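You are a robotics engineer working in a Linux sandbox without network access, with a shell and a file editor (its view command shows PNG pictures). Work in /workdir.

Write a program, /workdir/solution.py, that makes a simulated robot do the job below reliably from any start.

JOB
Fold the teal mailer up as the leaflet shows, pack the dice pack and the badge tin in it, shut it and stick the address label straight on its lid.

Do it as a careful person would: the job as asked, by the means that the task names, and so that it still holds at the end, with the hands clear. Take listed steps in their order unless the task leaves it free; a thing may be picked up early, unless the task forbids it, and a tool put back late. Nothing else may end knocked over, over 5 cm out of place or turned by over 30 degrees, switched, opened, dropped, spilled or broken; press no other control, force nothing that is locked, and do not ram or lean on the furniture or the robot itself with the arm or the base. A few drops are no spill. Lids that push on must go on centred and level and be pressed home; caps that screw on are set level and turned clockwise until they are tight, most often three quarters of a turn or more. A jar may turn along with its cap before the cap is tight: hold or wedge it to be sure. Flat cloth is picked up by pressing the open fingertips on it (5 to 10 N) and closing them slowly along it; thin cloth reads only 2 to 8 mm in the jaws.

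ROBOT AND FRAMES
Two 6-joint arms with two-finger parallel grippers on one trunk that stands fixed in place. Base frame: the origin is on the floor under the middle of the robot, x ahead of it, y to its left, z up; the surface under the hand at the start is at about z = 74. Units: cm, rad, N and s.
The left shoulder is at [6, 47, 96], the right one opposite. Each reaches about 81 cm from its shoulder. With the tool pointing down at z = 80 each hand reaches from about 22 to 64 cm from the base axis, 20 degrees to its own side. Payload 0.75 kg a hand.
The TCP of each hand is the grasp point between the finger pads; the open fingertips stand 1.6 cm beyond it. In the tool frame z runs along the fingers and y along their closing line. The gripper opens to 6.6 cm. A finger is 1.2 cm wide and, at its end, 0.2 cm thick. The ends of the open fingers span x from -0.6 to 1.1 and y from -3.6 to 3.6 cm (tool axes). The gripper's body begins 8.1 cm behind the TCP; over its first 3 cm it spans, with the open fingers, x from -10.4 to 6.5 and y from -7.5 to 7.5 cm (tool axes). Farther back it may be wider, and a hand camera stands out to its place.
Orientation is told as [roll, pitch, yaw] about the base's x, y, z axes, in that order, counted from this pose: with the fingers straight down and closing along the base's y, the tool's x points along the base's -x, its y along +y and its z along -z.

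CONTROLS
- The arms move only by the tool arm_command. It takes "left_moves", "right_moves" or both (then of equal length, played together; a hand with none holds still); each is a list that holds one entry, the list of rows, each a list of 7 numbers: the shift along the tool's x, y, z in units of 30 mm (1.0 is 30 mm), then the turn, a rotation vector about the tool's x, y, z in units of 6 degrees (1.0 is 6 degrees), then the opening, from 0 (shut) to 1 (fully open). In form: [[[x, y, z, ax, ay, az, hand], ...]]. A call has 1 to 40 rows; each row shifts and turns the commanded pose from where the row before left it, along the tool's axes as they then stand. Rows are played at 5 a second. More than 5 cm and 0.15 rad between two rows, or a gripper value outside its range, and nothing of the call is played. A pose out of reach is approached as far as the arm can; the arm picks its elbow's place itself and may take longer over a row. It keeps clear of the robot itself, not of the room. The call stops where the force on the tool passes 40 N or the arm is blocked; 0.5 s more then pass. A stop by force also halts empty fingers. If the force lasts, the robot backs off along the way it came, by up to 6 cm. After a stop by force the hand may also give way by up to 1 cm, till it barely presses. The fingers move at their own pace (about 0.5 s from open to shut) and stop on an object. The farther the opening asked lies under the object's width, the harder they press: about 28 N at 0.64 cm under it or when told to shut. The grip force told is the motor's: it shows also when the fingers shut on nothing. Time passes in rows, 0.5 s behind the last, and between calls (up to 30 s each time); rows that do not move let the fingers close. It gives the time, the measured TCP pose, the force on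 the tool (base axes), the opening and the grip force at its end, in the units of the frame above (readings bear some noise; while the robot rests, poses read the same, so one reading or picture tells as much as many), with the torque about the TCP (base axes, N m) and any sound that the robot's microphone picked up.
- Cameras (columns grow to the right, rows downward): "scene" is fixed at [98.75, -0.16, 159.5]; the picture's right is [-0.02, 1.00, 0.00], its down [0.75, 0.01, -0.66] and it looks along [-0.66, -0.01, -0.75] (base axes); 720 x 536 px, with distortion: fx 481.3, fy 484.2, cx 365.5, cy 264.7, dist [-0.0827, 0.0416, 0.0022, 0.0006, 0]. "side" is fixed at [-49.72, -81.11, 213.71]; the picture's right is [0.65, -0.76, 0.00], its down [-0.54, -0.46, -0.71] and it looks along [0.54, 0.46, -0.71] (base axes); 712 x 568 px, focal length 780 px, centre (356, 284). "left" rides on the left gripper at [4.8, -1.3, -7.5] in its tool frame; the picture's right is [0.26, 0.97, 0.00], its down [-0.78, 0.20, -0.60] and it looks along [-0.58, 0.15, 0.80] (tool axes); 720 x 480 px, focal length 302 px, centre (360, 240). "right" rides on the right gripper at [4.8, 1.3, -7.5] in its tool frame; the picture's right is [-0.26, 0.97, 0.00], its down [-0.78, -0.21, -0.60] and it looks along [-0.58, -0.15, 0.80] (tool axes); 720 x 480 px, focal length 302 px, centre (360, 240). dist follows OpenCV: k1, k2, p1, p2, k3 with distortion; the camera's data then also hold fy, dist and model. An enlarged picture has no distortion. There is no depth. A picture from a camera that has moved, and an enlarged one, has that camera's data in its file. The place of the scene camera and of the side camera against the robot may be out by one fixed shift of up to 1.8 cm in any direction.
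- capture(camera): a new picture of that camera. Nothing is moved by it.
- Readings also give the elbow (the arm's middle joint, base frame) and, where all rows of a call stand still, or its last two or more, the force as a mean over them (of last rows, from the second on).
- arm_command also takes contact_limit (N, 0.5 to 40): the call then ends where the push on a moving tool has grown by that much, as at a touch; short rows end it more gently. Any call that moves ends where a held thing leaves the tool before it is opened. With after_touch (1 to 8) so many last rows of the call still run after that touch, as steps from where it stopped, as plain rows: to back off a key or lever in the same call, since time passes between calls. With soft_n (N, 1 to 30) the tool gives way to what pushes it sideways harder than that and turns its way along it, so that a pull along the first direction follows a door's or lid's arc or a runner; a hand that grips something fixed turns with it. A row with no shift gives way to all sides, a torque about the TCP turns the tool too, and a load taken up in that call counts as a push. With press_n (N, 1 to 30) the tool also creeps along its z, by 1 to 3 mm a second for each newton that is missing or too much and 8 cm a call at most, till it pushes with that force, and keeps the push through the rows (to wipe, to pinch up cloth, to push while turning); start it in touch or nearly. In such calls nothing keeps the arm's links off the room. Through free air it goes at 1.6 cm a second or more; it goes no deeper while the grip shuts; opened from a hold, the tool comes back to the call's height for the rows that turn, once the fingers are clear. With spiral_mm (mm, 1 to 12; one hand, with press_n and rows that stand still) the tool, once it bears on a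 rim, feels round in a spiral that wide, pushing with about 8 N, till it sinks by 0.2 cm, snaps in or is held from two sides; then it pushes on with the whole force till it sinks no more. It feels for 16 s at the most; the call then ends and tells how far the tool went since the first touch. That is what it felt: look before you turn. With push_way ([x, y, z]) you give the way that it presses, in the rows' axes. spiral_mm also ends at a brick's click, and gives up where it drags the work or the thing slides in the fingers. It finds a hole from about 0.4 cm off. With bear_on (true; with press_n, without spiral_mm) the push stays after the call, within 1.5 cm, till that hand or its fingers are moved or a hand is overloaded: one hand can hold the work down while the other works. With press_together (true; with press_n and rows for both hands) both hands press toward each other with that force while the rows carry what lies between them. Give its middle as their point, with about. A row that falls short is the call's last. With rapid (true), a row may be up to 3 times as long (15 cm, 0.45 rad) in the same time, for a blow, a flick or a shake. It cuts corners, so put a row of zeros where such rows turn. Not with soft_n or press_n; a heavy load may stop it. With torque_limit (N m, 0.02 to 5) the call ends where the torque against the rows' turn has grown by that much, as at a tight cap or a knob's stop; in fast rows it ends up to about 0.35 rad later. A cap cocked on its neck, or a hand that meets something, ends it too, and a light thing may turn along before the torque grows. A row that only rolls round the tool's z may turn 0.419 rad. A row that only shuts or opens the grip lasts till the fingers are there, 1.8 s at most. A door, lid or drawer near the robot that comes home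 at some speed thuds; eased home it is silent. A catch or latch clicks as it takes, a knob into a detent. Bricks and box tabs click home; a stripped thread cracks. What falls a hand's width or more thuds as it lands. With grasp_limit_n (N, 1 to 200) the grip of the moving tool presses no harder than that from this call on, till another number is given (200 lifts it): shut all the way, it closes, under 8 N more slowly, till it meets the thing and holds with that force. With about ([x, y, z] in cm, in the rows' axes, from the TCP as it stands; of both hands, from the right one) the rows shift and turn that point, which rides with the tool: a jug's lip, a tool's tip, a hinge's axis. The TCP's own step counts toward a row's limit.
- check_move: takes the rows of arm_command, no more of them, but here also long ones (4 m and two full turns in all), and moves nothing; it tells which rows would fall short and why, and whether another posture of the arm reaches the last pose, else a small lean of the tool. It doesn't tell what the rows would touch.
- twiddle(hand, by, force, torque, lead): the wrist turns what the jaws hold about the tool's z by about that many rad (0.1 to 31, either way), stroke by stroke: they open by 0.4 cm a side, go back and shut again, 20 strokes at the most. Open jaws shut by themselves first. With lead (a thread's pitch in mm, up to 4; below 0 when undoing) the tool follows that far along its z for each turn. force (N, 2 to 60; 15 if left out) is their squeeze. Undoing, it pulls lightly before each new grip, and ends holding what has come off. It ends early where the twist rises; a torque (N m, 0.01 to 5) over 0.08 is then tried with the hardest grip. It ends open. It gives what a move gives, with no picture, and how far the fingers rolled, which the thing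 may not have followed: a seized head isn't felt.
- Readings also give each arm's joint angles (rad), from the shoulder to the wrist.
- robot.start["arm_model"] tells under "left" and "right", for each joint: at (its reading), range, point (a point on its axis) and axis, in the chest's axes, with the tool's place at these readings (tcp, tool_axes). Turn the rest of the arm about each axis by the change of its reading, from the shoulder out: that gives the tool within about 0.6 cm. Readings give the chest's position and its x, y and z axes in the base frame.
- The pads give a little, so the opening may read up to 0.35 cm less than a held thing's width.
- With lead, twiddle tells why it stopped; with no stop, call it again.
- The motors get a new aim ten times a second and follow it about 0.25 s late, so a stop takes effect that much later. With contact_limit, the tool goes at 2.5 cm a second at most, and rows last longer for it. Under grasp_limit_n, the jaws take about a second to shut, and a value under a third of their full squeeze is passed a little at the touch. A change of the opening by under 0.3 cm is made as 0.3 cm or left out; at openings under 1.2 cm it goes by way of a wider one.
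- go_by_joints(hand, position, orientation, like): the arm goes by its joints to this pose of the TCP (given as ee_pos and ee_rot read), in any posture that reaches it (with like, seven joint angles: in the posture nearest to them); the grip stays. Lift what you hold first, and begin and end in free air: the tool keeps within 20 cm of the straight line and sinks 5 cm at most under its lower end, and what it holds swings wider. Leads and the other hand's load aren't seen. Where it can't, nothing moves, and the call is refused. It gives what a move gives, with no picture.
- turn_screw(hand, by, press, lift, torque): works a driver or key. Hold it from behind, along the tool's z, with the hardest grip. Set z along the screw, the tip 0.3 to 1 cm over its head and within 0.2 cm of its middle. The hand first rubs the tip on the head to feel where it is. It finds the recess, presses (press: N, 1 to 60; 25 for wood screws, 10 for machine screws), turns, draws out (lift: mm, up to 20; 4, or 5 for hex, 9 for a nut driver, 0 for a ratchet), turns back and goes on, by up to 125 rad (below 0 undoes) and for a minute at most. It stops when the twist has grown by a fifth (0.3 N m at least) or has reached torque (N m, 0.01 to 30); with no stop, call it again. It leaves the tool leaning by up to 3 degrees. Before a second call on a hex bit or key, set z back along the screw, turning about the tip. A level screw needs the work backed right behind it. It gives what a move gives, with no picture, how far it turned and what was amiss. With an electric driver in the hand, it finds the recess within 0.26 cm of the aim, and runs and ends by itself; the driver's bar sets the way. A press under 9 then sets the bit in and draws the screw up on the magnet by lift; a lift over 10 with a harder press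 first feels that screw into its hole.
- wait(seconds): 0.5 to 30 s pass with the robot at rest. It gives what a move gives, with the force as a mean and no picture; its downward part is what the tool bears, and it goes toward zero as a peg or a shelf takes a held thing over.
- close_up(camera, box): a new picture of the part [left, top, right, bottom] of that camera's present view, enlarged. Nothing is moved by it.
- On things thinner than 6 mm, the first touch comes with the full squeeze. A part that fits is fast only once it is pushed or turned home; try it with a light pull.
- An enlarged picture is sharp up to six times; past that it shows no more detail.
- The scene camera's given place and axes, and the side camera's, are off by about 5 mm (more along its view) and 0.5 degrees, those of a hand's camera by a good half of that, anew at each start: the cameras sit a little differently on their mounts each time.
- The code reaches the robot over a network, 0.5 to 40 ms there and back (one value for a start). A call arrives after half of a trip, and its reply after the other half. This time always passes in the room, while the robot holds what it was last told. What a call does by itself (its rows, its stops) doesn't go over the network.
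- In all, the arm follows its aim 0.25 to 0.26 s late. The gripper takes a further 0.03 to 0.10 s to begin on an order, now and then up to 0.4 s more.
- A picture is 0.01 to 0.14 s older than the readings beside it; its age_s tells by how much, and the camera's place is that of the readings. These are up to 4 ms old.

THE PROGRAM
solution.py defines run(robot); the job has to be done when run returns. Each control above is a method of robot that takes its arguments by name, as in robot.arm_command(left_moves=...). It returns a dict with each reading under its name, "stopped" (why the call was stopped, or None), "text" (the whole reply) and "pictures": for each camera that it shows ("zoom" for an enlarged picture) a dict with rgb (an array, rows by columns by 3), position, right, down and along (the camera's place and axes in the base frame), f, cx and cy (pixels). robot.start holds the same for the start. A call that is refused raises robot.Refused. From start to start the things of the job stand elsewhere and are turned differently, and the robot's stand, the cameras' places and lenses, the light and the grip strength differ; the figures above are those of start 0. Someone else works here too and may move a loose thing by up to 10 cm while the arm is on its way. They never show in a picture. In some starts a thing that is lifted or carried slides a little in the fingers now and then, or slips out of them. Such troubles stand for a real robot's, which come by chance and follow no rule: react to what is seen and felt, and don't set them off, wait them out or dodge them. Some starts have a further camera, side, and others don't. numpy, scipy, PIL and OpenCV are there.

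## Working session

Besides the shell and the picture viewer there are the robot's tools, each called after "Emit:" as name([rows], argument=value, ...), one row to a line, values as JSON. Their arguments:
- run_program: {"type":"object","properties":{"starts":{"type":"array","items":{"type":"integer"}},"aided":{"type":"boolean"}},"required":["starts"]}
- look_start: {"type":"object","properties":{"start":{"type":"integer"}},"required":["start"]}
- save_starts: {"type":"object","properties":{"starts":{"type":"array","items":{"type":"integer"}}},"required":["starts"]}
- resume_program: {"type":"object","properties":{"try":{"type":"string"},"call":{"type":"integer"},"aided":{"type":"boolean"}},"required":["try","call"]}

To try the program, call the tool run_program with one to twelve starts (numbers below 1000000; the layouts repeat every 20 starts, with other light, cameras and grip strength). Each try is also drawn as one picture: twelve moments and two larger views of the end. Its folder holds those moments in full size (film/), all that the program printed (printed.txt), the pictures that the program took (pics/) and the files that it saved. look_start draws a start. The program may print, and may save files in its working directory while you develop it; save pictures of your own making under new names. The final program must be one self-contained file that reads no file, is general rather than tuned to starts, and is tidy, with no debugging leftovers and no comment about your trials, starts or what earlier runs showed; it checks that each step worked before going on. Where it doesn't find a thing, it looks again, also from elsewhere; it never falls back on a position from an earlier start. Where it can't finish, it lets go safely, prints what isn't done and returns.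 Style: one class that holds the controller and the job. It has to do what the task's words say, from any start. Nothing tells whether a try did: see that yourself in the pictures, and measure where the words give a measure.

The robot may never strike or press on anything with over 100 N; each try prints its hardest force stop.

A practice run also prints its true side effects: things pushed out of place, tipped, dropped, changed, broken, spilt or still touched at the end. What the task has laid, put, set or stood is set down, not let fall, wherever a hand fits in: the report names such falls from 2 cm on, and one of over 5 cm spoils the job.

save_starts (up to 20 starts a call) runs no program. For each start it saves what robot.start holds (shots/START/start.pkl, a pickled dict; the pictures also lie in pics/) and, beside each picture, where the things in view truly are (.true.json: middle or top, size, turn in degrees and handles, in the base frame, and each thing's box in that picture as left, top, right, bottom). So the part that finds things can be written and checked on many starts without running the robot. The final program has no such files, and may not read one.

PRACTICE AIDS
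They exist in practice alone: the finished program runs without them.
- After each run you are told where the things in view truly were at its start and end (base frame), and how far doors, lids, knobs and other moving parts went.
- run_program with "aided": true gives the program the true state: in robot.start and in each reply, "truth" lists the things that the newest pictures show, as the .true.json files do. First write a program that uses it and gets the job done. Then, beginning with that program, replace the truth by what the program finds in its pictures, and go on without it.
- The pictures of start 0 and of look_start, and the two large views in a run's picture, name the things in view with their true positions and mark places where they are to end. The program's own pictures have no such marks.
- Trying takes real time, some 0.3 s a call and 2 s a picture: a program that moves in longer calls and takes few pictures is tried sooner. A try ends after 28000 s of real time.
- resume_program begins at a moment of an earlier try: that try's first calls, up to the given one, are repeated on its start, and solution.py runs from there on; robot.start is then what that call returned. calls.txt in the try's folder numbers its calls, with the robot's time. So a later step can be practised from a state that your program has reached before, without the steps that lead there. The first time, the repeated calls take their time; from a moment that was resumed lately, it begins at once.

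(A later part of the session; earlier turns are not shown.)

```bash
cd /workdir; ls dev; wc -l dev/*.py; cat dev/lib2.py
```

```text
b.py
e1.py
e2.py
e3.py
e4.py
e5.py
e6.py
e7.py
e8.py
geom.py
kin.py
l
lib0.py
lib1.py
lib2.py
m
model.py
off.py
    6 dev/b.py
   20 dev/e1.py
   33 dev/e2.py
   26 dev/e3.py
   14 dev/e4.py
   12 dev/e5.py
   14 dev/e6.py
   35 dev/e7.py
   19 dev/e8.py
   34 dev/geom.py
   28 dev/kin.py
   52 dev/lib0.py
  157 dev/lib1.py
   61 dev/lib2.py
   26 dev/model.py
   16 dev/off.py
  553 total
KP=np.array([43,265,227,10,37,10.])
def K(t=None,R=None,g=None,n=1,F=None,side=None): return dict(t=t,R=R,g=g,n=n,F=F,side=side)
def spot(g,side): return TIP+[0,side*(g*3.3+.1),0]
class E(D):
    def setup(s):
        if not hasattr(s,'F'): s.F={h:np.zeros(3) for h in H}; s.side={h:0 for h in H}
    def drive(s,h,qs,gs,Fs=None,ats=None):
        out=[]
        for i,(q,g) in enumerate(zip(qs,gs)):
            s.dir[h]=np.clip(s.dir[h]+(q-s.q[h])/.002,-1,1); s.q[h]=q; G=grav(h,q); tau=np.zeros(6)
            if Fs is not None:
                P,R,a,p=chain(h,q+s.cal[h][:6]); tau=np.cross(a,(P+R@ats[i]-p)/100)@(s.B()[1]@Fs[i])
            sag=G*[0,.0028,.0016,.013,0,0]; dead=np.abs(G)*[0,.00145,.0017,0,0,0]+[.0023,.0025,.001,.0033,.0033,.002]
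            out.append((*fk(h,q-sag+dead*s.dir[h]+tau/KP),g))
        return out
    def pt(s,h): t,R=s.tip(h); return t+R@(spot(s.last[h+'_width']/6.6,s.side[h])-TIP)
    def want(s,h): t,R=s.aim(h); return t+R@(spot(s.g[h],s.side[h])-TIP)
    def trace(s,h,keys,step=2.5):
        c0,R0_=s.aim(h); g0=s.g[h]; q=s.q[h]; F0=s.F[h]; qs=[];gs=[];Fs=[];ats=[]
        for k in keys:
            if k['side'] is not None: s.side[h]=k['side']
            sd=s.side[h]; t0=c0+R0_@(spot(g0,sd)-TIP)
            t=t0 if k['t'] is None else np.array(k['t'],float); R=R0_ if k['R'] is None else k['R']; g=g0 if k['g'] is None else k['g']; F=F0 if k['F'] is None else np.array(k['F'],float)*np.ones(3)
            w=lg(R0_.T@R); n=int(max(1,np.ceil(np.linalg.norm(t-t0)/step),np.ceil(np.linalg.norm(w)/.1),np.ceil(np.linalg.norm((F-F0)*[1,1,.4])/2.5),k['n']))
            for j in range(1,n+1):
                u=j/n; Ru=R0_@rv(w*u); gu=g0+(g-g0)*u; c0=t0+(t-t0)*u-Ru@(spot(gu,sd)-TIP)
                q=s.solve(h,c0,Ru,q); qs.append(q); gs.append(gu); Fs.append(F0+(F-F0)*u); ats.append(spot(gu,sd))
            R0_,g0,F0=R,g,F
        s.F[h]=F0
        return qs,gs,Fs,ats
    def sw(s,**goal):
        g2={}
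        for h,k in goal.items():
            if k['side'] is not None: s.side[h]=k['side']
            g=s.g[h] if k['g'] is None else k['g']; g2[h]=(np.array(k['t'],float)-k['R']@(spot(g,s.side[h])-TIP),k['R'],g); s.F[h]=np.zeros(3)
        return s.swing(**g2)
    def sb(s,h,tag=''):
        t=s.pt(h); log(s.n,tag,h[0],'tip',t,'err',t-s.want(h),'F',np.round(-s.force(h),1),'w',s.last[h+'_width'])
    def tr(s,tag='',cams=('scene',),sync=False):
        T={}
        for cam in cams:
            for t in s.call('capture',camera=cam).get('truth',[]): T[t['name']]=t
        m=T.get('teal mailer',{})
        log(s.n,'TRUTH',tag,'t',s.last['clock'],m.get('centre'),m.get('yaw'),m.get('tilt'),' '.join(f"{''.join(w[0] for w in k[12:].split())}={t['now']}" for k,t in T.items() if abs(t.get('now',0))>.5))
        if m:
            b=np.array([*m['centre'][:2],np.radians(m['yaw'])])
            if not hasattr(s,'gauge'): s.gauge=s.box-b; log('gauge',s.gauge)
            if sync: s.box=b+s.gauge
        return T
def start(robot):
    c=begin(robot); c.__class__=E; c.setup(); return c
def low(R): return -np.sign(R[2,1])
def qe(c,h): return np.round((c.joints(h)-c.q[h])*1000)
class Stop(Exception): pass
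def _play(s,paths,**k):
    r=C.play(s,paths,**k)
    if r['stopped']:
        for h in paths: s.cmd[h]=s.pose(h); s.q[h]=s.joints(h); s.F[h]=np.zeros(3)
        raise Stop(r['stopped'])
    return r
E.play=_play
```

```bash
cd /workdir; cat dev/model.py; cat dev/e7.py; cat dev/e8.py; cat dev/b.py; cat dev/l; cat dev/m
```

```text
def mirror(half): return half+[(-x,y) for x,y in half[::-1]]
def make_panels():
    P={'base':(None,0,0,mirror([(9.33,-5.4),(9.33,5.4)])),
       'front':('base',(0,-5.4),(-1,0,0),mirror([(1.0,-11.28),(9,-11.28),(9,-5.4)])+[(-.9,-10.8),(-.5,-10.4),(.5,-10.4),(.9,-10.8)]),
       'back':('base',(0,5.4),(1,0,0),mirror([(9,5.4),(9,11.29)])),
       'lid':('back',(0,11.29),(1,0,0),mirror([(8.22,11.29),(8.22,21.73)])),
       'tuck':('lid',(0,21.73),(1,0,0),mirror([(7.67,21.73),(7.67,25),(7.4,26),(6.67,26.73),(5.67,27)]))}
    for s,n in((-1,'L'),(1,'R')):
        f=lambda pts:[(s*x,y) for x,y in pts][::s]
        ear=[(9,5.74),(13.45,5.74),(13.9,6.1),(13.9,9.5),(11.3,10.95),(9,11.05)]
        P['fear'+n]=('front',(9*s,0),(0,-s,0),f([(x,-y) for x,y in ear[::-1]]))
        P['bear'+n]=('back',(9*s,0),(0,-s,0),f(ear))
        P['outer'+n]=('base',(9.33*s,0),(0,-s,0),f([(9.33,-5.51),(15.23,-5.51),(15.23,5.51),(9.33,5.51)]))
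        P['top'+n]=('outer'+n,(15.23*s,0),(0,-s,0),f([(15.23,-5.08),(15.92,-5.08),(15.92,5.08),(15.23,5.08)]))
        side=[(21.57,1.9),(21.92,2),(21.92,3.75),(21.57,3.85),(21.57,4.8),(15.92,5.06)]
        P['inner'+n]=('top'+n,(15.92*s,0),(0,-s,0),f([(x,-y) for x,y in side[::-1]]+side))
        P['wing'+n]=('lid',(8.22*s,0),(0,-s,0),f([(8.22,11.4),(9.32,11.87),(10.44,12.56),(11.9,14.11),(13.14,16.02),(13.14,19.3),(8.22,21.06)]))
    return P
PANELS=make_panels()
def frames(a):
    F={}
    for n,(par,pt,ax,poly) in PANELS.items():
        if par is None: F[n]=(np.eye(3),np.zeros(3)); continue
        R,t=F[par]; Q=rv(np.array(ax)*np.radians(a.get(n,0))); p=np.array([*pt,.15]); F[n]=(R@Q,t+R@(p-Q@p))
    return F
def place(a,n,x,y,z=.15): R,t=frames(a)[n]; return t+R@[x,y,z]
Z=np.array([0,0,1.])
def hand(s): return 'right' if s>0 else 'left'
def inw(s,lean,roll=0): return tool(lean,180 if s>0 else 0,roll)
def unflip(c):
    for h in H:
        if c.q[h][4]<0:
            c.mv(**{h:[K(c.want(h)+[0,0,8])]})
            q=ik(h,[33,-24.*SG[h],98],R0); c.call('go_by_joints',hand=h,position=[33,-24.*SG[h],98],orientation=[0,0,0],like=list(map(float,np.insert(q,2,0))))
            c.cmd[h]=(np.array([33,-24.*SG[h],98]),R0); c.q[h]=c.joints(h); log('unflip',c.q[h])
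def drag(c,goal,X=7,Y=0,lean=30):
    c.mv(**{hand(s):[K((s*(X+2),Y,8),inw(s,lean),0,side=0),K((s*X,Y,1.5)),K((s*X,Y,.35),n=2),K(F=(0,0,-5))] for s in(-1,1)})
    P={s:c.pt(hand(s))*[1,1,0]+Z*.35 for s in(-1,1)}
    o,B=c.B(); d=B.T@np.r_[np.array(goal[:2])-c.box[:2],0]; a=goal[2]-c.box[2]; n=int(max(2,np.linalg.norm(d)/.8,abs(a)/.06))
    c.mv(**{hand(s):[K(d*u+rz(a*u)@P[s],rz(a*u)@inw(s,lean)) for u in np.arange(1,n+1)/n] for s in(-1,1)})
    c.box=np.array(goal,float)
    for h in H: c.F[h]=np.array([0,0,-5.])
    for i in range(4):
        e={s:(P[s]-c.pt(hand(s)))*[1,1,0] for s in(-1,1)}; log('drag err',e[-1],e[1])
        if max(np.linalg.norm(v) for v in e.values())<.4: break
        c.mv(**{hand(s):[K(F=c.F[hand(s)]+1.5*e[s],n=2)] for s in(-1,1)})
    c.mv(**{hand(s):[K(F=(0,0,-5),n=2),K(F=0),K(P[s]+Z*1.2,n=2),K(P[s]+[s*3,0,7])] for s in(-1,1)})
    c.tr('dragged',sync=True)
def hold(c,s,p,lean=35,F=15,R=None,up=7):
    h=hand(s); R=inw(s,lean) if R is None else R; c.mv(**{h:[K((*p,up),R,0,side=0),K((*p,1.3)),K((*p,.32),n=3),K(F=(0,0,-F))]})
def unhold(c,s,up=7):
    h=hand(s); p=c.want(h); c.mv(**{h:[K(F=(0,0,-4),n=2),K(F=0),K(p+Z,n=2),K(p+Z*up)]})
def pry(c,h,hinge,d,L,top=50,lean=22,N=3.5,g=.4,R=None):
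    """hinge point, d = horizontal unit vector from edge toward hinge"""
    hinge=np.array(hinge,float); d=np.array(d,float); az=np.degrees(np.arctan2(d[1],d[0]))
    R=tool(lean,az,az if abs(az)<100 else az-180) if R is None else R; e=hinge-d*L
    arc=lambda a:K(hinge-d*(L+.05)*np.cos(a)+Z*(L+.05)*np.sin(a),F=N*(d*np.cos(a)-Z*np.sin(a)))
    c.mv(**{h:[K(e-d*1+Z*4,R,g,side=low(R)),K(e-d*.8+Z*.6),K(e-d*.6,n=2,F=-3*Z),K(e-d*.1,F=d*N-4*Z,n=3),K(F=d*N-Z)]+[arc(a) for a in np.radians(np.r_[4,8,np.linspace(13,top,6)])]+[K(n=3)]})
    c.sb(h,'up'); c.tr('pried')
    p=c.want(h); c.mv(**{h:[K(F=0),K(e-d+Z*p[2])]}); c.tr('let go',sync=True)
def mark(c,t): log('MARK',t,c.n)
def trial(c,e,L,key,lean,yaw,tilt,D,N,top=1.15):
    h='left'; d=np.array([1.,0,0]); e=np.array(e,float); R=Rz(yaw)@Rx(tilt*np.sign(yaw))@tool(lean,0); e=e-d*.5*abs(np.sin(np.radians(yaw)))
    c.mv(**{h:[K(e-d*1+Z*1.5,R,.8,side=c.sd),K(e-d*.7+Z*.5),K(e-d*.5,n=2,F=-2*Z),K(e-d*.1,F=d*N-2*Z,n=2),K(F=d*N-D*Z,n=2)]}); a=c.pt(h)-e
    c.mv(**{h:[K(F=d*N-Z*1,n=2)]+[K(e+Z*z+d*(L-np.sqrt(L**2-z*z)-.1),F=d*N-Z*N*z/L) for z in np.linspace(0,top,4)[1:]]+[K(n=3)]}); b=c.pt(h)-e
    T={t['name']:t for t in c.call('capture',camera='scene')['truth']}
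    if 'teal mailer '+key not in T: T.update({t['name']:t for t in c.call('capture',camera='left')['truth']})
    m=T['teal mailer']; th=T.get('teal mailer '+key,{}).get('now',0)
    log(lean,yaw,D,'z0',a[2],'x',b[0],'z',b[2],th,'under',float(L*np.sin(np.radians(th))-b[2]))
    c.box=np.array([*m['centre'][:2],np.radians(m['yaw'])])+c.gauge
    c.mv(**{h:[K(e+Z*top-d*.5,F=0),K(e-d*1.5+Z*top)]})
def run(robot):
    c=start(robot)
    try:
        c.sd=low(tool(20,0)); hold(c,1,(4,16),F=18)
        c.tr('start',sync=True)
        for lean in(8,16,24):
            for yaw in(0,25,-25):
                for D in(5,16): trial(c,(-13.14,17.6,0),4.92,'left lid wing',lean,yaw,6,D,4)
    finally: c.keep()
import sys,pickle,base64,glob
e=sys.argv[1]; st=''
if len(sys.argv)>2:
    rec=pickle.load(open(glob.glob(f'/workdir/runs/{sys.argv[2]}*')[0]+'/rec.pkl','rb')); r=[x for x in rec if x['n']==int(sys.argv[3])][0]
    st=base64.b64encode(pickle.dumps(r['state'])).decode()
open('/workdir/solution.py','w').write(''.join(open(f'/workdir/dev/{f}.py').read() for f in('lib0','kin','lib1',*e.split(',')))+f'\nSTATE={st!r}\n')
#!/bin/bash
d=$(ls -d /workdir/runs/* | tail -1); echo $d; sed 's/,//g; s/-0\.0\b/0/g' $d/log.txt | cut -c1-260; grep -A30 Traceback $d/printed.txt | tail -8
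#!/usr/bin/env python3
import sys,glob,cv2,numpy as np,os
# usage: m run cols scale [crop=x0,y0,x1,y1] names...
d=sorted(glob.glob('/workdir/runs/*'))[-1] if sys.argv[1]=='.' else glob.glob(f'/workdir/runs/{sys.argv[1]}*')[0]
cols=int(sys.argv[2]); w=int(sys.argv[3]); args=sys.argv[4:]; crop=None
if args[0].startswith('crop='): crop=list(map(int,args.pop(0)[5:].split(',')))
a=[]
for n in args:
    for f in sorted(glob.glob(f'{d}/{n}*.png' if '/' in n else f'{d}/pics/{n}*.png')):
        im=cv2.imread(f)
        if crop: im=im[crop[1]:crop[3],crop[0]:crop[2]]
        hh=a[0].shape[0] if a else int(w*im.shape[0]/im.shape[1])
        im=cv2.resize(im,(w,hh),interpolation=cv2.INTER_AREA if w<im.shape[1] else cv2.INTER_CUBIC); cv2.putText(im,os.path.basename(f)[:-4],(3,14),0,.5,(0,0,255),1); a.append(im)
while len(a)%cols: a.append(a[0]*0)
cv2.imwrite('/workdir/v/a.png',np.vstack([np.hstack(a[i:i+cols]) for i in range(0,len(a),cols)]))
```

```bash
cd /workdir; cat dev/lib0.py dev/kin.py dev/lib1.py
```

```text
import copy, base64, json, pickle, numpy as np, cv2
from scipy.spatial.transform import Rotation as Rot
R0=np.diag([-1.,1,-1])
def rv(v): return Rot.from_rotvec(v).as_matrix()
def lg(R): return Rot.from_matrix(R).as_rotvec()
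def rpy(a): return Rot.from_euler('xyz',a).as_matrix()@R0
def Rz(d): return rv([0,0,np.radians(d)])
def Ry(d): return rv([0,np.radians(d),0])
def Rx(d): return rv([np.radians(d),0,0])
def unit(v): v=np.array(v,float); return v/np.linalg.norm(v)
def frame(z,x):
    z=unit(z); x=np.array(x,float); x=unit(x-z*(x@z)); return np.stack([x,np.cross(z,x),z],1)
H=('left','right')
LOG=open('log.txt','w')
def log(*a):
    LOG.write(' '.join(str(np.round(x,2).tolist()) if isinstance(x,(np.ndarray,float,list)) else str(x) for x in a)+'\n'); LOG.flush()
class C:
    def __init__(s,robot):
        s.r=robot; s.last=robot.start; s.n=0; s.rec=[]
        s.cmd={h:s.pose(h) for h in H}; s.g={h:min(1,s.last[h+'_width']/6.59) for h in H}
    def pose(s,h): return np.array(s.last[h+'_ee_pos']),rpy(s.last[h+'_ee_rot'])
    def call(s,name,**k):
        r=getattr(s.r,name)(**k); s.n+=1
        if 'left_ee_pos' in r: s.last=r
        rr={a:b for a,b in r.items() if a!='pictures'}
        rr['cams']={c:{a:b for a,b in p.items() if a!='rgb'} for c,p in r['pictures'].items()}
        s.rec.append(dict(state=copy.deepcopy({k:v for k,v in s.__dict__.items() if k not in('r','rec','last','views')}),n=s.n,name=name,args=k,r=rr,cmd=dict(s.cmd),last={a:b for a,b in s.last.items() if a not in('pictures','truth')}))
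        return r
    def save(s): pickle.dump(s.rec,open('rec.pkl','wb'))
    def rows(s,h,poses):
        p,R=s.cmd[h]; out=[]
        for q,Q,g in poses:
            out.append([*map(float,R.T@(q-p)/3),*map(float,np.degrees(lg(R.T@Q))/6),float(g)]); p,R=q,Q
        s.cmd[h]=(p,R); s.g[h]=g
        return out
    def line(s,h,p=None,R=None,g=None,n=None,step=3.,turn=.13):
        p0,R0_=s.cmd[h]; p=p0 if p is None else np.array(p,float); R=R0_ if R is None else R
        g=s.g[h] if g is None else g
        w=lg(R0_.T@R)
        n=n or int(max(1,np.ceil(np.linalg.norm(p-p0)/step),np.ceil(np.linalg.norm(w)/turn)))
        return [(p0+(p-p0)*k/n,R0_@rv(w*k/n),g) for k in range(1,n+1)]
    def play(s,paths,**k):
        n=max(map(len,paths.values()))
        paths={h:v+[v[-1]]*(n-len(v)) for h,v in paths.items()}
        for i in range(0,n,40):
            r=s.call('arm_command',**{h+'_moves':[s.rows(h,v[i:i+40])] for h,v in paths.items()},**k)
            if r['stopped']: log('STOP',r['stopped']); break
        return r
    def go(s,h,p=None,R=None,g=None,n=None,step=3.,**k): return s.play({h:s.line(h,p,R,g,n,step)},**k)
    def st(s,h,tag=''):
        p,R=s.pose(h); q,Q=s.cmd[h]
        log(s.n,tag,h,'t',s.last['clock'],'p',p,'p-cmd',p-q,'rot',np.degrees(lg(R@Q.T)),'F',s.last[h+'_ft_force'],'w',s.last[h+'_width'])
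L1,L2,L3,OFF=np.hypot(30,6),30.,20.,np.arctan2(6,30)
SG={'left':-1,'right':1}
LO=np.array([-3.054,-1.815,.035,-3.054,-1.833,-3.054]); HI=np.array([3.054,1.222,3.107,3.054,2.199,3.054])
T0=np.array([[0,0,1.],[0,1,0],[-1,0,0]])
def rx(a): c,s=np.cos(a),np.sin(a); return np.array([[1,0,0],[0,c,-s],[0,s,c]])
def ry(a): c,s=np.cos(a),np.sin(a); return np.array([[c,0,s],[0,1,0],[-s,0,c]])
def rz(a): c,s=np.cos(a),np.sin(a); return np.array([[c,-s,0],[s,c,0],[0,0,1]])
def chain(h,q):
    s=SG[h]; S=np.array([6,-47.*s,96])
    A=rz(s*q[0]); B=A@ry(q[1]); E=S+B@[6,0,30]; Cc=B@ry(q[2]-np.pi/2); W=E+Cc@[30,0,0]
    D=Cc@rx(s*q[3]); F=D@ry(q[4]); G=F@rx(s*q[5]); P=W+G@[20,0,0]
    axes=np.array([[0,0,s],A[:,1],A[:,1],s*Cc[:,0],D[:,1],s*F[:,0]]); pts=np.array([S,S,E,W,W,W])
    return P,G@T0,axes,pts
def fk(h,q): return chain(h,q)[:2]
def jac(h,q):
    P,R,a,p=chain(h,q); return np.vstack([np.cross(a,P-p).T,a.T])
def ik(h,p,R,near=None):
    s=SG[h]; w=np.array(p)-L3*R[:,2]-[6,-47.*s,96]; r=np.hypot(w[0],w[1]); d=np.hypot(r,w[2])
    if d>L1+L2-1e-6: return None
    hd=np.arctan2(w[1],w[0]); bend=np.arccos((d*d-L1*L1-L2*L2)/(2*L1*L2))
    q2=np.arctan2(r,w[2])-np.arctan2(L2*np.sin(bend),L1+L2*np.cos(bend))-OFF; q3=bend+OFF
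    M=(rz(hd)@ry(q2+q3-np.pi/2)).T@R@T0.T
    b=np.arccos(np.clip(M[0,0],-1,1)); a=np.arctan2(M[1,0],-M[2,0]); c=np.arctan2(M[0,1],M[0,2])
    wr=lambda x:(x+np.pi)%(2*np.pi)-np.pi
    qs=[np.array([s*hd,q2,q3,s*a,b,s*c]),np.array([s*hd,q2,q3,s*wr(a+np.pi),-b,s*wr(c+np.pi)])]
    if near is None: return qs[0]
    return min(qs,key=lambda q:np.abs(q-near).sum())
def q6(r,h): return np.delete(np.array(r[h+'_joint angles']),2)
from scipy.ndimage import map_coordinates
from scipy.optimize import least_squares
TABLE=74.; TIP=np.array([.31,0,1.6])
def mount(h):
    s=SG[h]; M=np.array([[-.256*s,.9667,0],[-.775,-.205*s,-.597],[-.577,-.153*s,.802]]).T
    return np.array([4.81,1.28*s,-7.53]),Rot.from_matrix(M).as_matrix()
def grav(h,q):
    P,R,a,p=chain(h,q); pts=[((p[1]+p[2])/2,.8,2),((p[2]+p[3])/2,.9,3),(P-R[:,2]*11-R[:,0]*2.5,.9,6)]
    return np.array([sum(m*9.8*np.cross((c-p[i])/100,[0,0,-1])@a[i] for c,m,n in pts if i<n) for i in range(6)])
SEG=[((1.2,-11.28),(9,-11.28)),((9.3,-11.05),(11.3,-10.9)),((11.3,-10.97),(13.87,-9.52)),((13.9,-9.5),(13.9,-6.1)),((13.4,-5.74),(9.6,-5.74)),
((9.6,-5.51),(15.3,-5.51)),((15.5,-5.08),(21.6,-4.8)),((21.57,-4.8),(21.57,-4)),((21.57,-1.7),(21.57,1.7)),((21.57,4),(21.57,4.8)),((21.6,4.8),(15.5,5.08)),((15.3,5.51),(9.6,5.51)),
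((9.6,5.74),(13.4,5.74)),((13.9,6.1),(13.9,9.5)),((13.87,9.52),(11.3,10.97)),((11.3,10.9),(9.3,11.05)),((9.32,11.87),(10.32,12.47)),((10.56,12.65),(11.86,14.05)),((11.94,14.17),(13.16,16.03)),((13.14,16),(13.14,19.3)),((13.2,19.3),(8.4,21)),((7.67,21.9),(7.67,25)),((5.6,27),(0,27)),
((8.42,1.75),(8.42,3.95)),((8.91,3.95),(8.91,1.75)),((8.42,-3.95),(8.42,-1.75)),((8.91,-1.75),(8.91,-3.95))]
def outline():
    P=[];N=[]
    for a,b in SEG:
        a,b=np.array(a),np.array(b); L=np.linalg.norm(b-a); n=np.array([b[1]-a[1],a[0]-b[0]])/L; m=max(2,int(L/.5))
        for t in (np.arange(m)+.5)/m*.9+.05:
            for s in(1,-1): P.append([*((a+(b-a)*t)*[s,1]),.3]); N.append([*(n*[s,1]),0])
    return np.array(P),np.array(N)
def finger_edges():
    xa,xb,y,z,sa,ya,sb,yb,th=-.176,.803,3.338,1.588,.35,.094,.215,.39,.274; P=[];D=[]
    for s in(1,-1):
        m=np.array([1,s,1]); A=np.array([xa,y,z]);B=np.array([xb,y,z]);B2=B+[0,th,0]
        for a,b,ts in((A,B,np.linspace(.2,.8,8)),(A+3*np.array([-sa,ya,-1]),A,np.linspace(0,.9,10)),(B2,B2+2.5*np.array([sb,yb,-1]),np.linspace(.12,1,10))):
            for t in ts: P.append((a+(b-a)*t)*m); D.append(unit(b-a)*m*s)
    return np.array(P),np.array(D)
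def pr(X,c,R): d=(X-c)@R; return d[:,:2]/np.maximum(d[:,2:],.5)*302.1+[359.5,239.5]
def scan(I,u,n,rad,block=None):
    s=np.arange(-rad,rad+.01,.5); S=u[:,None]+n[:,None]*s[None,:,None]
    g=lambda I:map_coordinates(I,[S[...,1],S[...,0]],order=1,mode='nearest')
    v=g(I); d=v[:,:-4]-v[:,4:]; sm=s[2:-2]
    if block is not None: d=d*(g(block)[:,2:-2]<.1)
    k=(d*(1-.3*np.abs(sm)/rad)).argmax(1); w=np.clip(d,0,None)*(np.abs(sm[None]-sm[k][:,None])<=2)
    e=u+n*((w*sm).sum(1)/(w.sum(1)+1e-6))[:,None]
    return e,d.max(1)*((e>3)&(e<np.array(I.shape[::-1])-4)).all(1)
def normals(u,u2):
    t=u2-u; n=np.stack([-t[:,1],t[:,0]],1); return n/(np.linalg.norm(n,axis=1)[:,None]+1e-9)
class D(C):
    def __init__(s,robot):
        C.__init__(s,robot)
        s.cal={h:np.zeros(15) for h in H}; s.views=[]
        for h in H: s.cal[h][[0,3,4]]=np.radians([1,-3.5,1])
        s.q={h:q6(s.last,h) for h in H}; s.dir={h:np.zeros(6) for h in H}; s.bias={h:np.zeros(6) for h in H}
        s.box=np.zeros(3)
    def fing(s,t,R,g,side): return np.array(t,float)-R[:,1]*side*(g*3.3+.1)
    def keep(s): s.save()
    def joints(s,h):
        q=q6(s.last,h); r=ik(h,*s.pose(h),q)
        return r if r is not None and np.abs(r-q).max()<.004 else q
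    def true(s,h,q=None,cal=None):
        cal=s.cal[h] if cal is None else cal; p,R=fk(h,(s.joints(h) if q is None else q)+cal[:6]); return p+cal[6:9],R
    def lens(s,h,cal): c,M=mount(h); return c+cal[9:12],rv(cal[12:15])@M
    def eye(s,h,q,cal): p,R=s.true(h,q,cal); c,M=s.lens(h,cal); return p+R@c,R@M
    def B(s,box=None): box=s.box if box is None else box; return np.array([box[0],box[1],TABLE]),rz(box[2])
    def tip(s,h):
        p,R=s.true(h); o,B=s.B(); return B.T@(p+R@TIP-o),B.T@R
    def aim(s,h):
        p,R=s.true(h,s.q[h]); o,B=s.B(); return B.T@(p+R@TIP-o),B.T@R
    def look(s,h):
        im=s.call('capture',camera=h)['pictures'][h]['rgb'].astype(np.float32)
        t=(im[...,1]+im[...,2])/2-im[...,0]; br=im.max(2)
        dark=cv2.dilate(cv2.morphologyEx(((br<110)&(t<15)).astype(np.uint8),cv2.MORPH_OPEN,np.ones((9,9))),np.ones((7,7))).astype(np.float32)
        v=dict(h=h,q=s.joints(h),t=np.clip(t,10,60),br=br,dark=dark,w=s.last[h+'_width']); s.views.append(v); return v
    def edges(s,v,c,R,rad):
        P,N=outline(); o,B=s.B(); X=P@B.T+o; u=pr(X,c,R); n=normals(u,pr(X+np.cross([0,0,1],N@B.T)*.05,c,R))
        n*=np.sign(((pr(X+N@B.T*.05,c,R)-u)*n).sum(1))[:,None]
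        e,w=scan(v['t'],u,n,rad,v['dark']); ok=(w>15)&((X-c)@R[:,2]>3); return P[ok],e[ok],n[ok]
    def calibrate(s,views):
        o,B=s.B(); FP,FD=finger_edges(); obs=[]
        for v in views:
            c,R=s.eye(v['h'],v['q'],s.cal[v['h']])
            for rad in(45,45,30,20,12,8,5,3):
                P,e,n=s.edges(v,c,R,rad); X=P@B.T+o
                x=least_squares(lambda x:np.r_[((pr(X,c+x[:3],rv(x[3:])@R)-e)*n).sum(1),x[:3]*.3,x[3:]*3],np.zeros(6),loss='cauchy',f_scale=max(.5,rad/5)).x
                c,R=c+x[:3],rv(x[3:])@R
            obs.append(s.edges(v,c,R,3))
        sig=np.r_[np.radians([1.5,.7,.7,3,1.2,2]),.5,.5,.5,.25,.25,.25,.006,.006,.006]; mean=np.zeros(15); mean[[0,3,4]]=np.radians([1,-3.5,1])
        for rad in(16,8,3):
            fo=[]
            for v in views:
                c,M=s.lens(v['h'],s.cal[v['h']]); u=pr(FP,c,M); n=normals(u,pr(FP+FD*.01,c,M)); e,w=scan(v['br'],u,n,rad); fo.append((e,n*(w>20)[:,None]))
            def res(x):
                cal={'left':x[:15],'right':x[15:30]}; o,B=s.B(x[30:]); r=[]
                for v,(P,e,n),(fe,fn) in zip(views,obs,fo):
                    k=cal[v['h']]; r.append(((pr(P@B.T+o,*s.eye(v['h'],v['q'],k))-e)*n).sum(1)); r.append(((pr(FP,*s.lens(v['h'],k))-fe)*fn).sum(1))
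                r=np.concatenate(r); f=max(1,rad/3); r=np.sign(r)*f*np.sqrt(np.log1p((r/f)**2))
                return np.r_[r*.3,(x[:15]-mean)/sig,(x[15:30]-mean)/sig]
            sol=least_squares(res,np.r_[s.cal['left'],s.cal['right'],s.box],x_scale=np.r_[sig,sig,1,1,.02],max_nfev=25); x=sol.x
            s.cal={'left':x[:15],'right':x[15:30]}; s.box=x[30:]
        log('cal med px',float(np.median(abs(sol.fun))/.3),'n',[len(o[0]) for o in obs],'box',s.box[:2],np.degrees(s.box[2]))
        for h in H: k=s.cal[h]; log(h,np.degrees(k[:6]),k[6:12],np.degrees(k[12:]))
    def solve(s,h,t,R,near):
        o,B=s.B(); R=B@R; q=ik(h,o+B@t-R@TIP-s.cal[h][6:9],R,near+s.cal[h][:6])
        if q is None: raise ValueError(f'out of reach {h} {t}')
        return q-s.cal[h][:6]
    def drive(s,h,qs,gs):
        out=[]
        for q,g in zip(qs,gs):
            s.dir[h]=np.clip(s.dir[h]+(q-s.q[h])/.002,-1,1); s.q[h]=q; G=grav(h,q)
            sag=G*[0,.0028,.0016,.013,0,0]; dead=np.abs(G)*[0,.00145,.0017,0,0,0]+[.0023,.0025,.001,.0033,.0033,.002]
            out.append((*fk(h,q-sag+dead*s.dir[h]-s.bias[h]),g))
        return out
    def trace(s,h,keys,step=2.5):
        t0,R0_=s.aim(h); g0=s.g[h]; q=s.q[h]; qs=[];gs=[]
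        for key in keys:
            t=t0 if key[0] is None else np.array(key[0],float); R=R0_ if len(key)<2 or key[1] is None else key[1]; g=g0 if len(key)<3 or key[2] is None else key[2]
            w=lg(R0_.T@R); n=int(max(1,np.ceil(np.linalg.norm(t-t0)/step),np.ceil(np.linalg.norm(w)/.1),key[3] if len(key)>3 else 1))
            for k in range(1,n+1): q=s.solve(h,t0+(t-t0)*k/n,R0_@rv(w*k/n),q); qs.append(q); gs.append(g0+(g-g0)*k/n)
            t0,R0_,g0=t,R,g
        return qs,gs
    def mv(s,step=2.5,opt={},**keys):
        return s.play({h:s.drive(h,*s.trace(h,k,step)) for h,k in keys.items()},**opt)
    def swing(s,**goal):
        P={}
        for h,(t,R,g) in goal.items():
            q0=s.q[h]; q=s.solve(h,np.array(t,float),R,q0); n=int(max(1,np.ceil(np.abs(q-q0).max()/.05)))
            P[h]=s.drive(h,[q0+(q-q0)*k/n for k in range(1,n+1)],[g]*n)
        return s.play(P)
    def settle(s,*hs,n=2):
        for i in range(n):
            e={h:s.joints(h)-s.q[h] for h in hs}
            if all(np.linalg.norm(s.tip(h)[0]-s.aim(h)[0])<.08 for h in hs): return
            for h in hs: s.bias[h]=s.bias[h]+np.clip(e[h],-.02,.02)
            s.play({h:s.drive(h,[s.q[h]]*2,[s.g[h]]*2) for h in hs})
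    def jump(s,h,p,R):
        s.call('go_by_joints',hand=h,position=list(map(float,p)),orientation=list(map(float,Rot.from_matrix(R@R0).as_euler('xyz'))))
        s.cmd[h]=(np.array(p,float),R); s.q[h]=s.joints(h)
    def force(s,h):
        q=s.joints(h); qc=ik(h,*s.cmd[h],q)
        if qc is None: return np.zeros(3)
        G=grav(h,q); e=q-qc-G*[0,.0028,.0016,.013,0,0]; dead=np.abs(G)*[0,.00145,.0017,0,0,0]+[.0023,.0025,.001,.0033,.0033,.002]
        kp=np.array([43,265,227,10,37,10.]); w=1/(kp*(dead+.002)); J=jac(h,q)[:3]/100
        return s.B()[1].T@np.linalg.lstsq(J.T*w[:,None],kp*(e+dead*s.dir[h])*w,rcond=None)[0]
    def sb(s,h,tag=''):
        t,R=s.tip(h); a,A=s.aim(h); log(s.n,tag,h[0],'tip',t,'err',t-a,'F',np.round(s.force(h),1),'w',s.last[h+'_width'])
    def tr(s,tag='',cams=('scene',)):
        T={}
        for cam in cams:
            for t in s.call('capture',camera=cam).get('truth',[]): T[t['name']]=t
        m=T.get('teal mailer',{})
        log(s.n,'TRUTH',tag,'t',s.last['clock'],m.get('centre'),m.get('yaw'),m.get('tilt'),{k[12:]:t['now'] for k,t in T.items() if abs(t.get('now',0))>.5})
        return T
def tool(lean,az,roll=0):
    """z leans by lean deg from straight down toward azimuth az (box frame); roll 0: tool x = -Y"""
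    a=np.radians(az); return rv(np.radians(lean)*np.array([np.sin(a),-np.cos(a),0]))@Rz(roll+90)@R0
def begin(robot):
    if STATE:
        c=D(robot); c.__dict__.update(pickle.loads(base64.b64decode(STATE))); return c
    c=D(robot); T={t['name']:t for t in robot.start['truth']}; m=T['teal mailer']; c.box=np.array([*m['centre'][:2],np.radians(m['yaw'])])
    for h in H: c.jump(h,[33,-24.*SG[h],98],R0)
    V=[]
    for t,lean,az,roll in [((13,4,17),15,150,0),((12,-2,9),10,180,60),((13,8,10),10,120,-60),((15,4,13),35,100,10),((12,8,13),30,230,90)]:
        c.swing(**{h:((t[0]*SG[h],*t[1:]),tool(lean,az if h=='right' else 180-az,roll*SG[h]),1.) for h in H})
        for h in H: c.sb(h); V.append(c.look(h))
    c.calibrate(V); c.call('wait',seconds=.5); log('CALIBRATED',c.n)
    return c
```

```bash
cd /workdir; cat dev/geom.py dev/off.py; ls runs; ls start0/pics v shots/14 shots/14/pics; cat shots/14/pics/000_scene.true.json | head -c 5000
```

```text
from scipy.spatial import cKDTree
def _box(x,y,z,d=.6):
    g=np.stack(np.meshgrid(*[np.linspace(a,b,max(2,int(abs(b-a)/d)+1)) for a,b in(x,y,z)],indexing='ij'),-1); m=np.ones(g.shape[:3],bool); m[1:-1,1:-1,1:-1]=0; return g[m]
def hand_pts(h,g):
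    P={}
    for s in(1,-1):
        F=[]
        for d in np.arange(0,9.7,.4):
            e=min(d,6.7); F.append(_box((-.18-.33*e,.8+.22*e),(g*3.3+.06*e,g*3.3+.25+.3*e),(1.6-d,1.6-d),.5)*[1,s,1])
        F=np.vstack(F); P['tip%+d'%s]=F[F[:,2]>.5]; P['fing%+d'%s]=F[F[:,2]<=.5]
    P['rail']=_box((-1.8,1.8),(-7.5,7.5),(-10.8,-8.1)); P['body']=_box((-3,3),(-3,3),(-23,-10.8),1)
    P['cam']=_box((2,6.5),(1.28*SG[h]-1.5,1.28*SG[h]+1.5),(-10.5,-7.4)); P['big']=np.vstack([_box((-10.4,-6),(-2.3,2.3),(-13,-8.1)),_box((-6,-2),(-2,2),(-14,-11))])
    return P
def poly_dist(P,poly):
    A=np.array(poly,float); B=np.roll(A,-1,0); E=B-A; Q=P[:,None,:2]-A; t=np.clip((Q*E).sum(2)/(E*E).sum(1),0,1); d=np.linalg.norm(Q-t[...,None]*E,axis=2).min(1)
    y=P[:,1:2]; ins=(((A[:,1]>y)!=(B[:,1]>y))&(P[:,:1]<A[:,0]+(y-A[:,1])*E[:,0]/(E[:,1]+1e-12))).sum(1)%2==1
    return np.hypot(np.where(ins,0,d),P[:,2]-.15)-.15
def clear(hands,a,box=(31,0,-np.pi/2),lim=1.):
    """hands: h->(centre tip,R,g) in box frame; returns list of close pairs"""
    out={}; W={}; F=frames(a); B=rz(box[2])
    for h,(t,R,g) in hands.items():
        W[h]={k:(v-TIP)@R.T+t for k,v in hand_pts(h,g).items()}
        for k,P in W[h].items():
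            if not k.startswith('tip'):
                out[h[0],k,'table']=P[:,2].min()
                for n,(Q,o) in F.items(): out[h[0],k,n]=poly_dist((P-o)@Q,PANELS[n][3]).min()
            X=P@B.T+[box[0],box[1],TABLE]
            out[h[0],k,'platform']=np.hypot(np.maximum(X[:,0]-18,0),np.maximum(X[:,2]-83.3,0)).min()
            out[h[0],k,'leaflet']=(62+.25*(X[:,2]-74)-X[:,0]).min()
    if len(W)==2:
        for k,P in W['left'].items():
            T=cKDTree(P)
            for j,Q in W['right'].items(): out['l',k,'r'+j]=T.query(Q)[0].min()-.3
    return {k:round(float(v),1) for k,v in out.items() if v<lim}
import os; os.chdir('/tmp'); STATE=''
for f in('lib0','kin','lib1','lib2','model','geom','e7'): exec(open(f'/workdir/dev/{f}.py').read())
def reach(h,t,R,box=(31,0,-np.pi/2),near=None):
    B=rz(box[2]); q=ik(h,np.array([box[0],box[1],TABLE])+B@(np.array(t)-R@TIP),B@R,near)
    return None if q is None else np.round(q,2).tolist()+([] if ((q>LO)&(q<HI)).all() else ['LIMIT'])
def sweep(gen,box=(31,0,-np.pi/2),lim=1.):
    best={}; near={}
    for tag,hands,a in gen:
        for k,v in clear(hands,a,box,lim).items():
            if k not in best or v<best[k][0]: best[k]=(v,tag)
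        for h,(t,R,g) in hands.items():
            q=reach(h,t,R,box,near[h][-1] if h in near else None)
            if q is None: print('UNREACH',h,tag)
            else: near.setdefault(h,[]).append(np.array(q[:6]))
    print('  ',{'/'.join(k):v for k,v in best.items()})
    for h,Q in near.items(): Q=np.array(Q); print('  ',h,Q.min(0).tolist(),Q.max(0).tolist())
002_start1
003_start1
004_start14
004_start16
005_start0
006_start14
007_start12
007_start14
008_start14
009_start14
010_start14
011_start14
012_start14
013_start14
014_start14
015_start14
016_start14
017_start14
018_start14
019_start14
020_start14
021_start14
022_start14
shots/14:
pics
start.pkl

shots/14/pics:
000_left.json
000_left.png
000_left.true.json
000_right.json
000_right.png
000_right.true.json
000_scene.json
000_scene.png
000_scene.true.json
000_side.json
000_side.png
000_side.true.json

start0/pics:
000_left.json
000_left.png
000_right.json
000_right.png
000_scene.json
000_scene.png
000_side.json
000_side.png

v:
a.png
m0.png
m1.png
m2.png
m3.png
m4.png
{"time_s": 0.0, "things": [{"name": "teal mailer", "centre": [32.6, 1.7, 74.1], "size": [18.6, 10.8, 0.3], "yaw": -103.0, "tilt": 0, "foot_top_z": [74.0, 74.3], "box": [329, 278, 392, 313]}, {"name": "dice pack", "centre": [39.8, 39.2, 74.9], "size": [5.4, 3.7, 1.8], "yaw": -36.0, "tilt": 0, "foot_top_z": [74.0, 75.8], "box": [252, 327, 265, 343]}, {"name": "teal mailer inside", "top": [33.0, 1.7, 74.3], "size": [14.2, 8.1], "yaw": -103.0}, {"name": "badge tin", "centre": [49.3, 39.2, 74.8], "size": [4.7, 4.7, 1.7], "yaw": -11.0, "tilt": 0, "foot_top_z": [74.0, 75.7], "box": [233, 313, 248, 327]}, {"name": "address label", "centre": [34.6, -36.4, 81.5], "size": [8.0, 7.0, 0.0], "yaw": -88.0, "tilt": 0, "foot_top_z": [81.5, 81.6], "box": [419, 224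, 447, 240]}, {"name": "teal mailer right back ear", "centre": [38.1, -11.1, 74.1], "handles": [[37.3, -12.8, 74.1]], "moves": "turns", "axis": [-0.98, 0.22, 0.0], "pivot": [38.8, -8.9, 74.1], "now": 0.0, "shut_open": [90.0, 0.0], "box": [366, 268, 386, 278]}, {"name": "teal mailer right outer wall", "centre": [29.9, -10.3, 74.1], "moves": "turns", "axis": [-0.98, 0.22, 0.0], "pivot": [30.5, -7.4, 74.1], "now": -0.0, "shut_open": [90.0, 0.0], "box": [376, 272, 404, 294]}, {"name": "teal mailer right wall top", "centre": [29.2, -13.5, 74.1], "moves": "turns", "axis": [-0.98, 0.22, 0.0], "pivot": [29.3, -13.1, 74.1], "now": 0.0, "shut_open": [90.0, 0.0], "box": [391, 273, 406, 286]}, {"name": "teal mailer right inner wall", "centre": [28.5, -16.6, 74.1], "handles": [[28.0, -18.7, 74.1]], "moves": "turns", "axis": [-0.98, 0.22, 0.0], "pivot": [29.1, -13.8, 74.1], "now": 0.0, "shut_open": [90.0, 0.0], "box": [392, 268, 418, 285]}, {"name": "teal mailer back wall", "centre": [40.7, -0.1, 74.1], "moves": "turns", "axis": [-0.22, -0.98, 0.0], "pivot": [37.8, 0.6, 74.1], "now": -0.0, "shut_open": [90.0, 0.0], "box": [322, 270, 375, 295]}, {"name": "teal mailer right front ear", "centre": [22.1, -7.6, 74.1], "handles": [[22.1, -9.4, 74.1]], "moves": "turns", "axis": [-0.98, 0.22, 0.0], "pivot": [22.4, -5.2, 74.1], "now": -0.0, "shut_open": [90.0, 0.0]}, {"name": "teal mailer right lid wing", "centre": [46.5, -12.0, 74.1], "handles": [[47.1, -14.2, 74.1]], "moves": "turns", "axis": [-0.98, 0.22, 0.0], "pivot": [46.8, -9.8, 74.1], "now": 0.0, "shut_open": [90.0, 0.0], "box": [351, 255, 369, 271]}, {"name": "teal mailer left inner wall", "centre": [36.6, 20.1, 74.1], "handles": [[37.1, 22.2, 74.1]], "moves": "turns", "axis": [0.98, -0.22, 0.0], "pivot": [36.0, 17.3, 74.1], "now": 0.0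, "shut_open": [90.0, 0.0], "box": [311, 302, 327, 324]}, {"name": "teal mailer left wall top", "centre": [35.9, 17.0, 74.1], "moves": "turns", "axis": [0.98, -0.22, 0.0], "pivot": [35.9, 16.6, 74.1], "now": 0.0, "shut_open": [90.0, 0.0], "box": [312, 301, 329, 320]}, {"name": "teal mailer lid", "centre": [48.7, -1.8, 74.1], "moves": "turns", "axis": [-0.22, -0.98, 0.0], "pivot": [43.6, -0.7, 74.1], "now": -0.0, "shut_open": [90.0, 0.0], "box": [311, 256, 364, 285]}, {"name": "teal mailer front wall", "centre": [24.4, 3.5, 74.1], "moves": "turns", "axis": [0.22, 0.98, 0.0], "pivot": [27.3, 2.9, 74.1], "now": 0.0, "shut_open": [90.0, 0.0], "box": [346, 297, 387, 318]}]}
```

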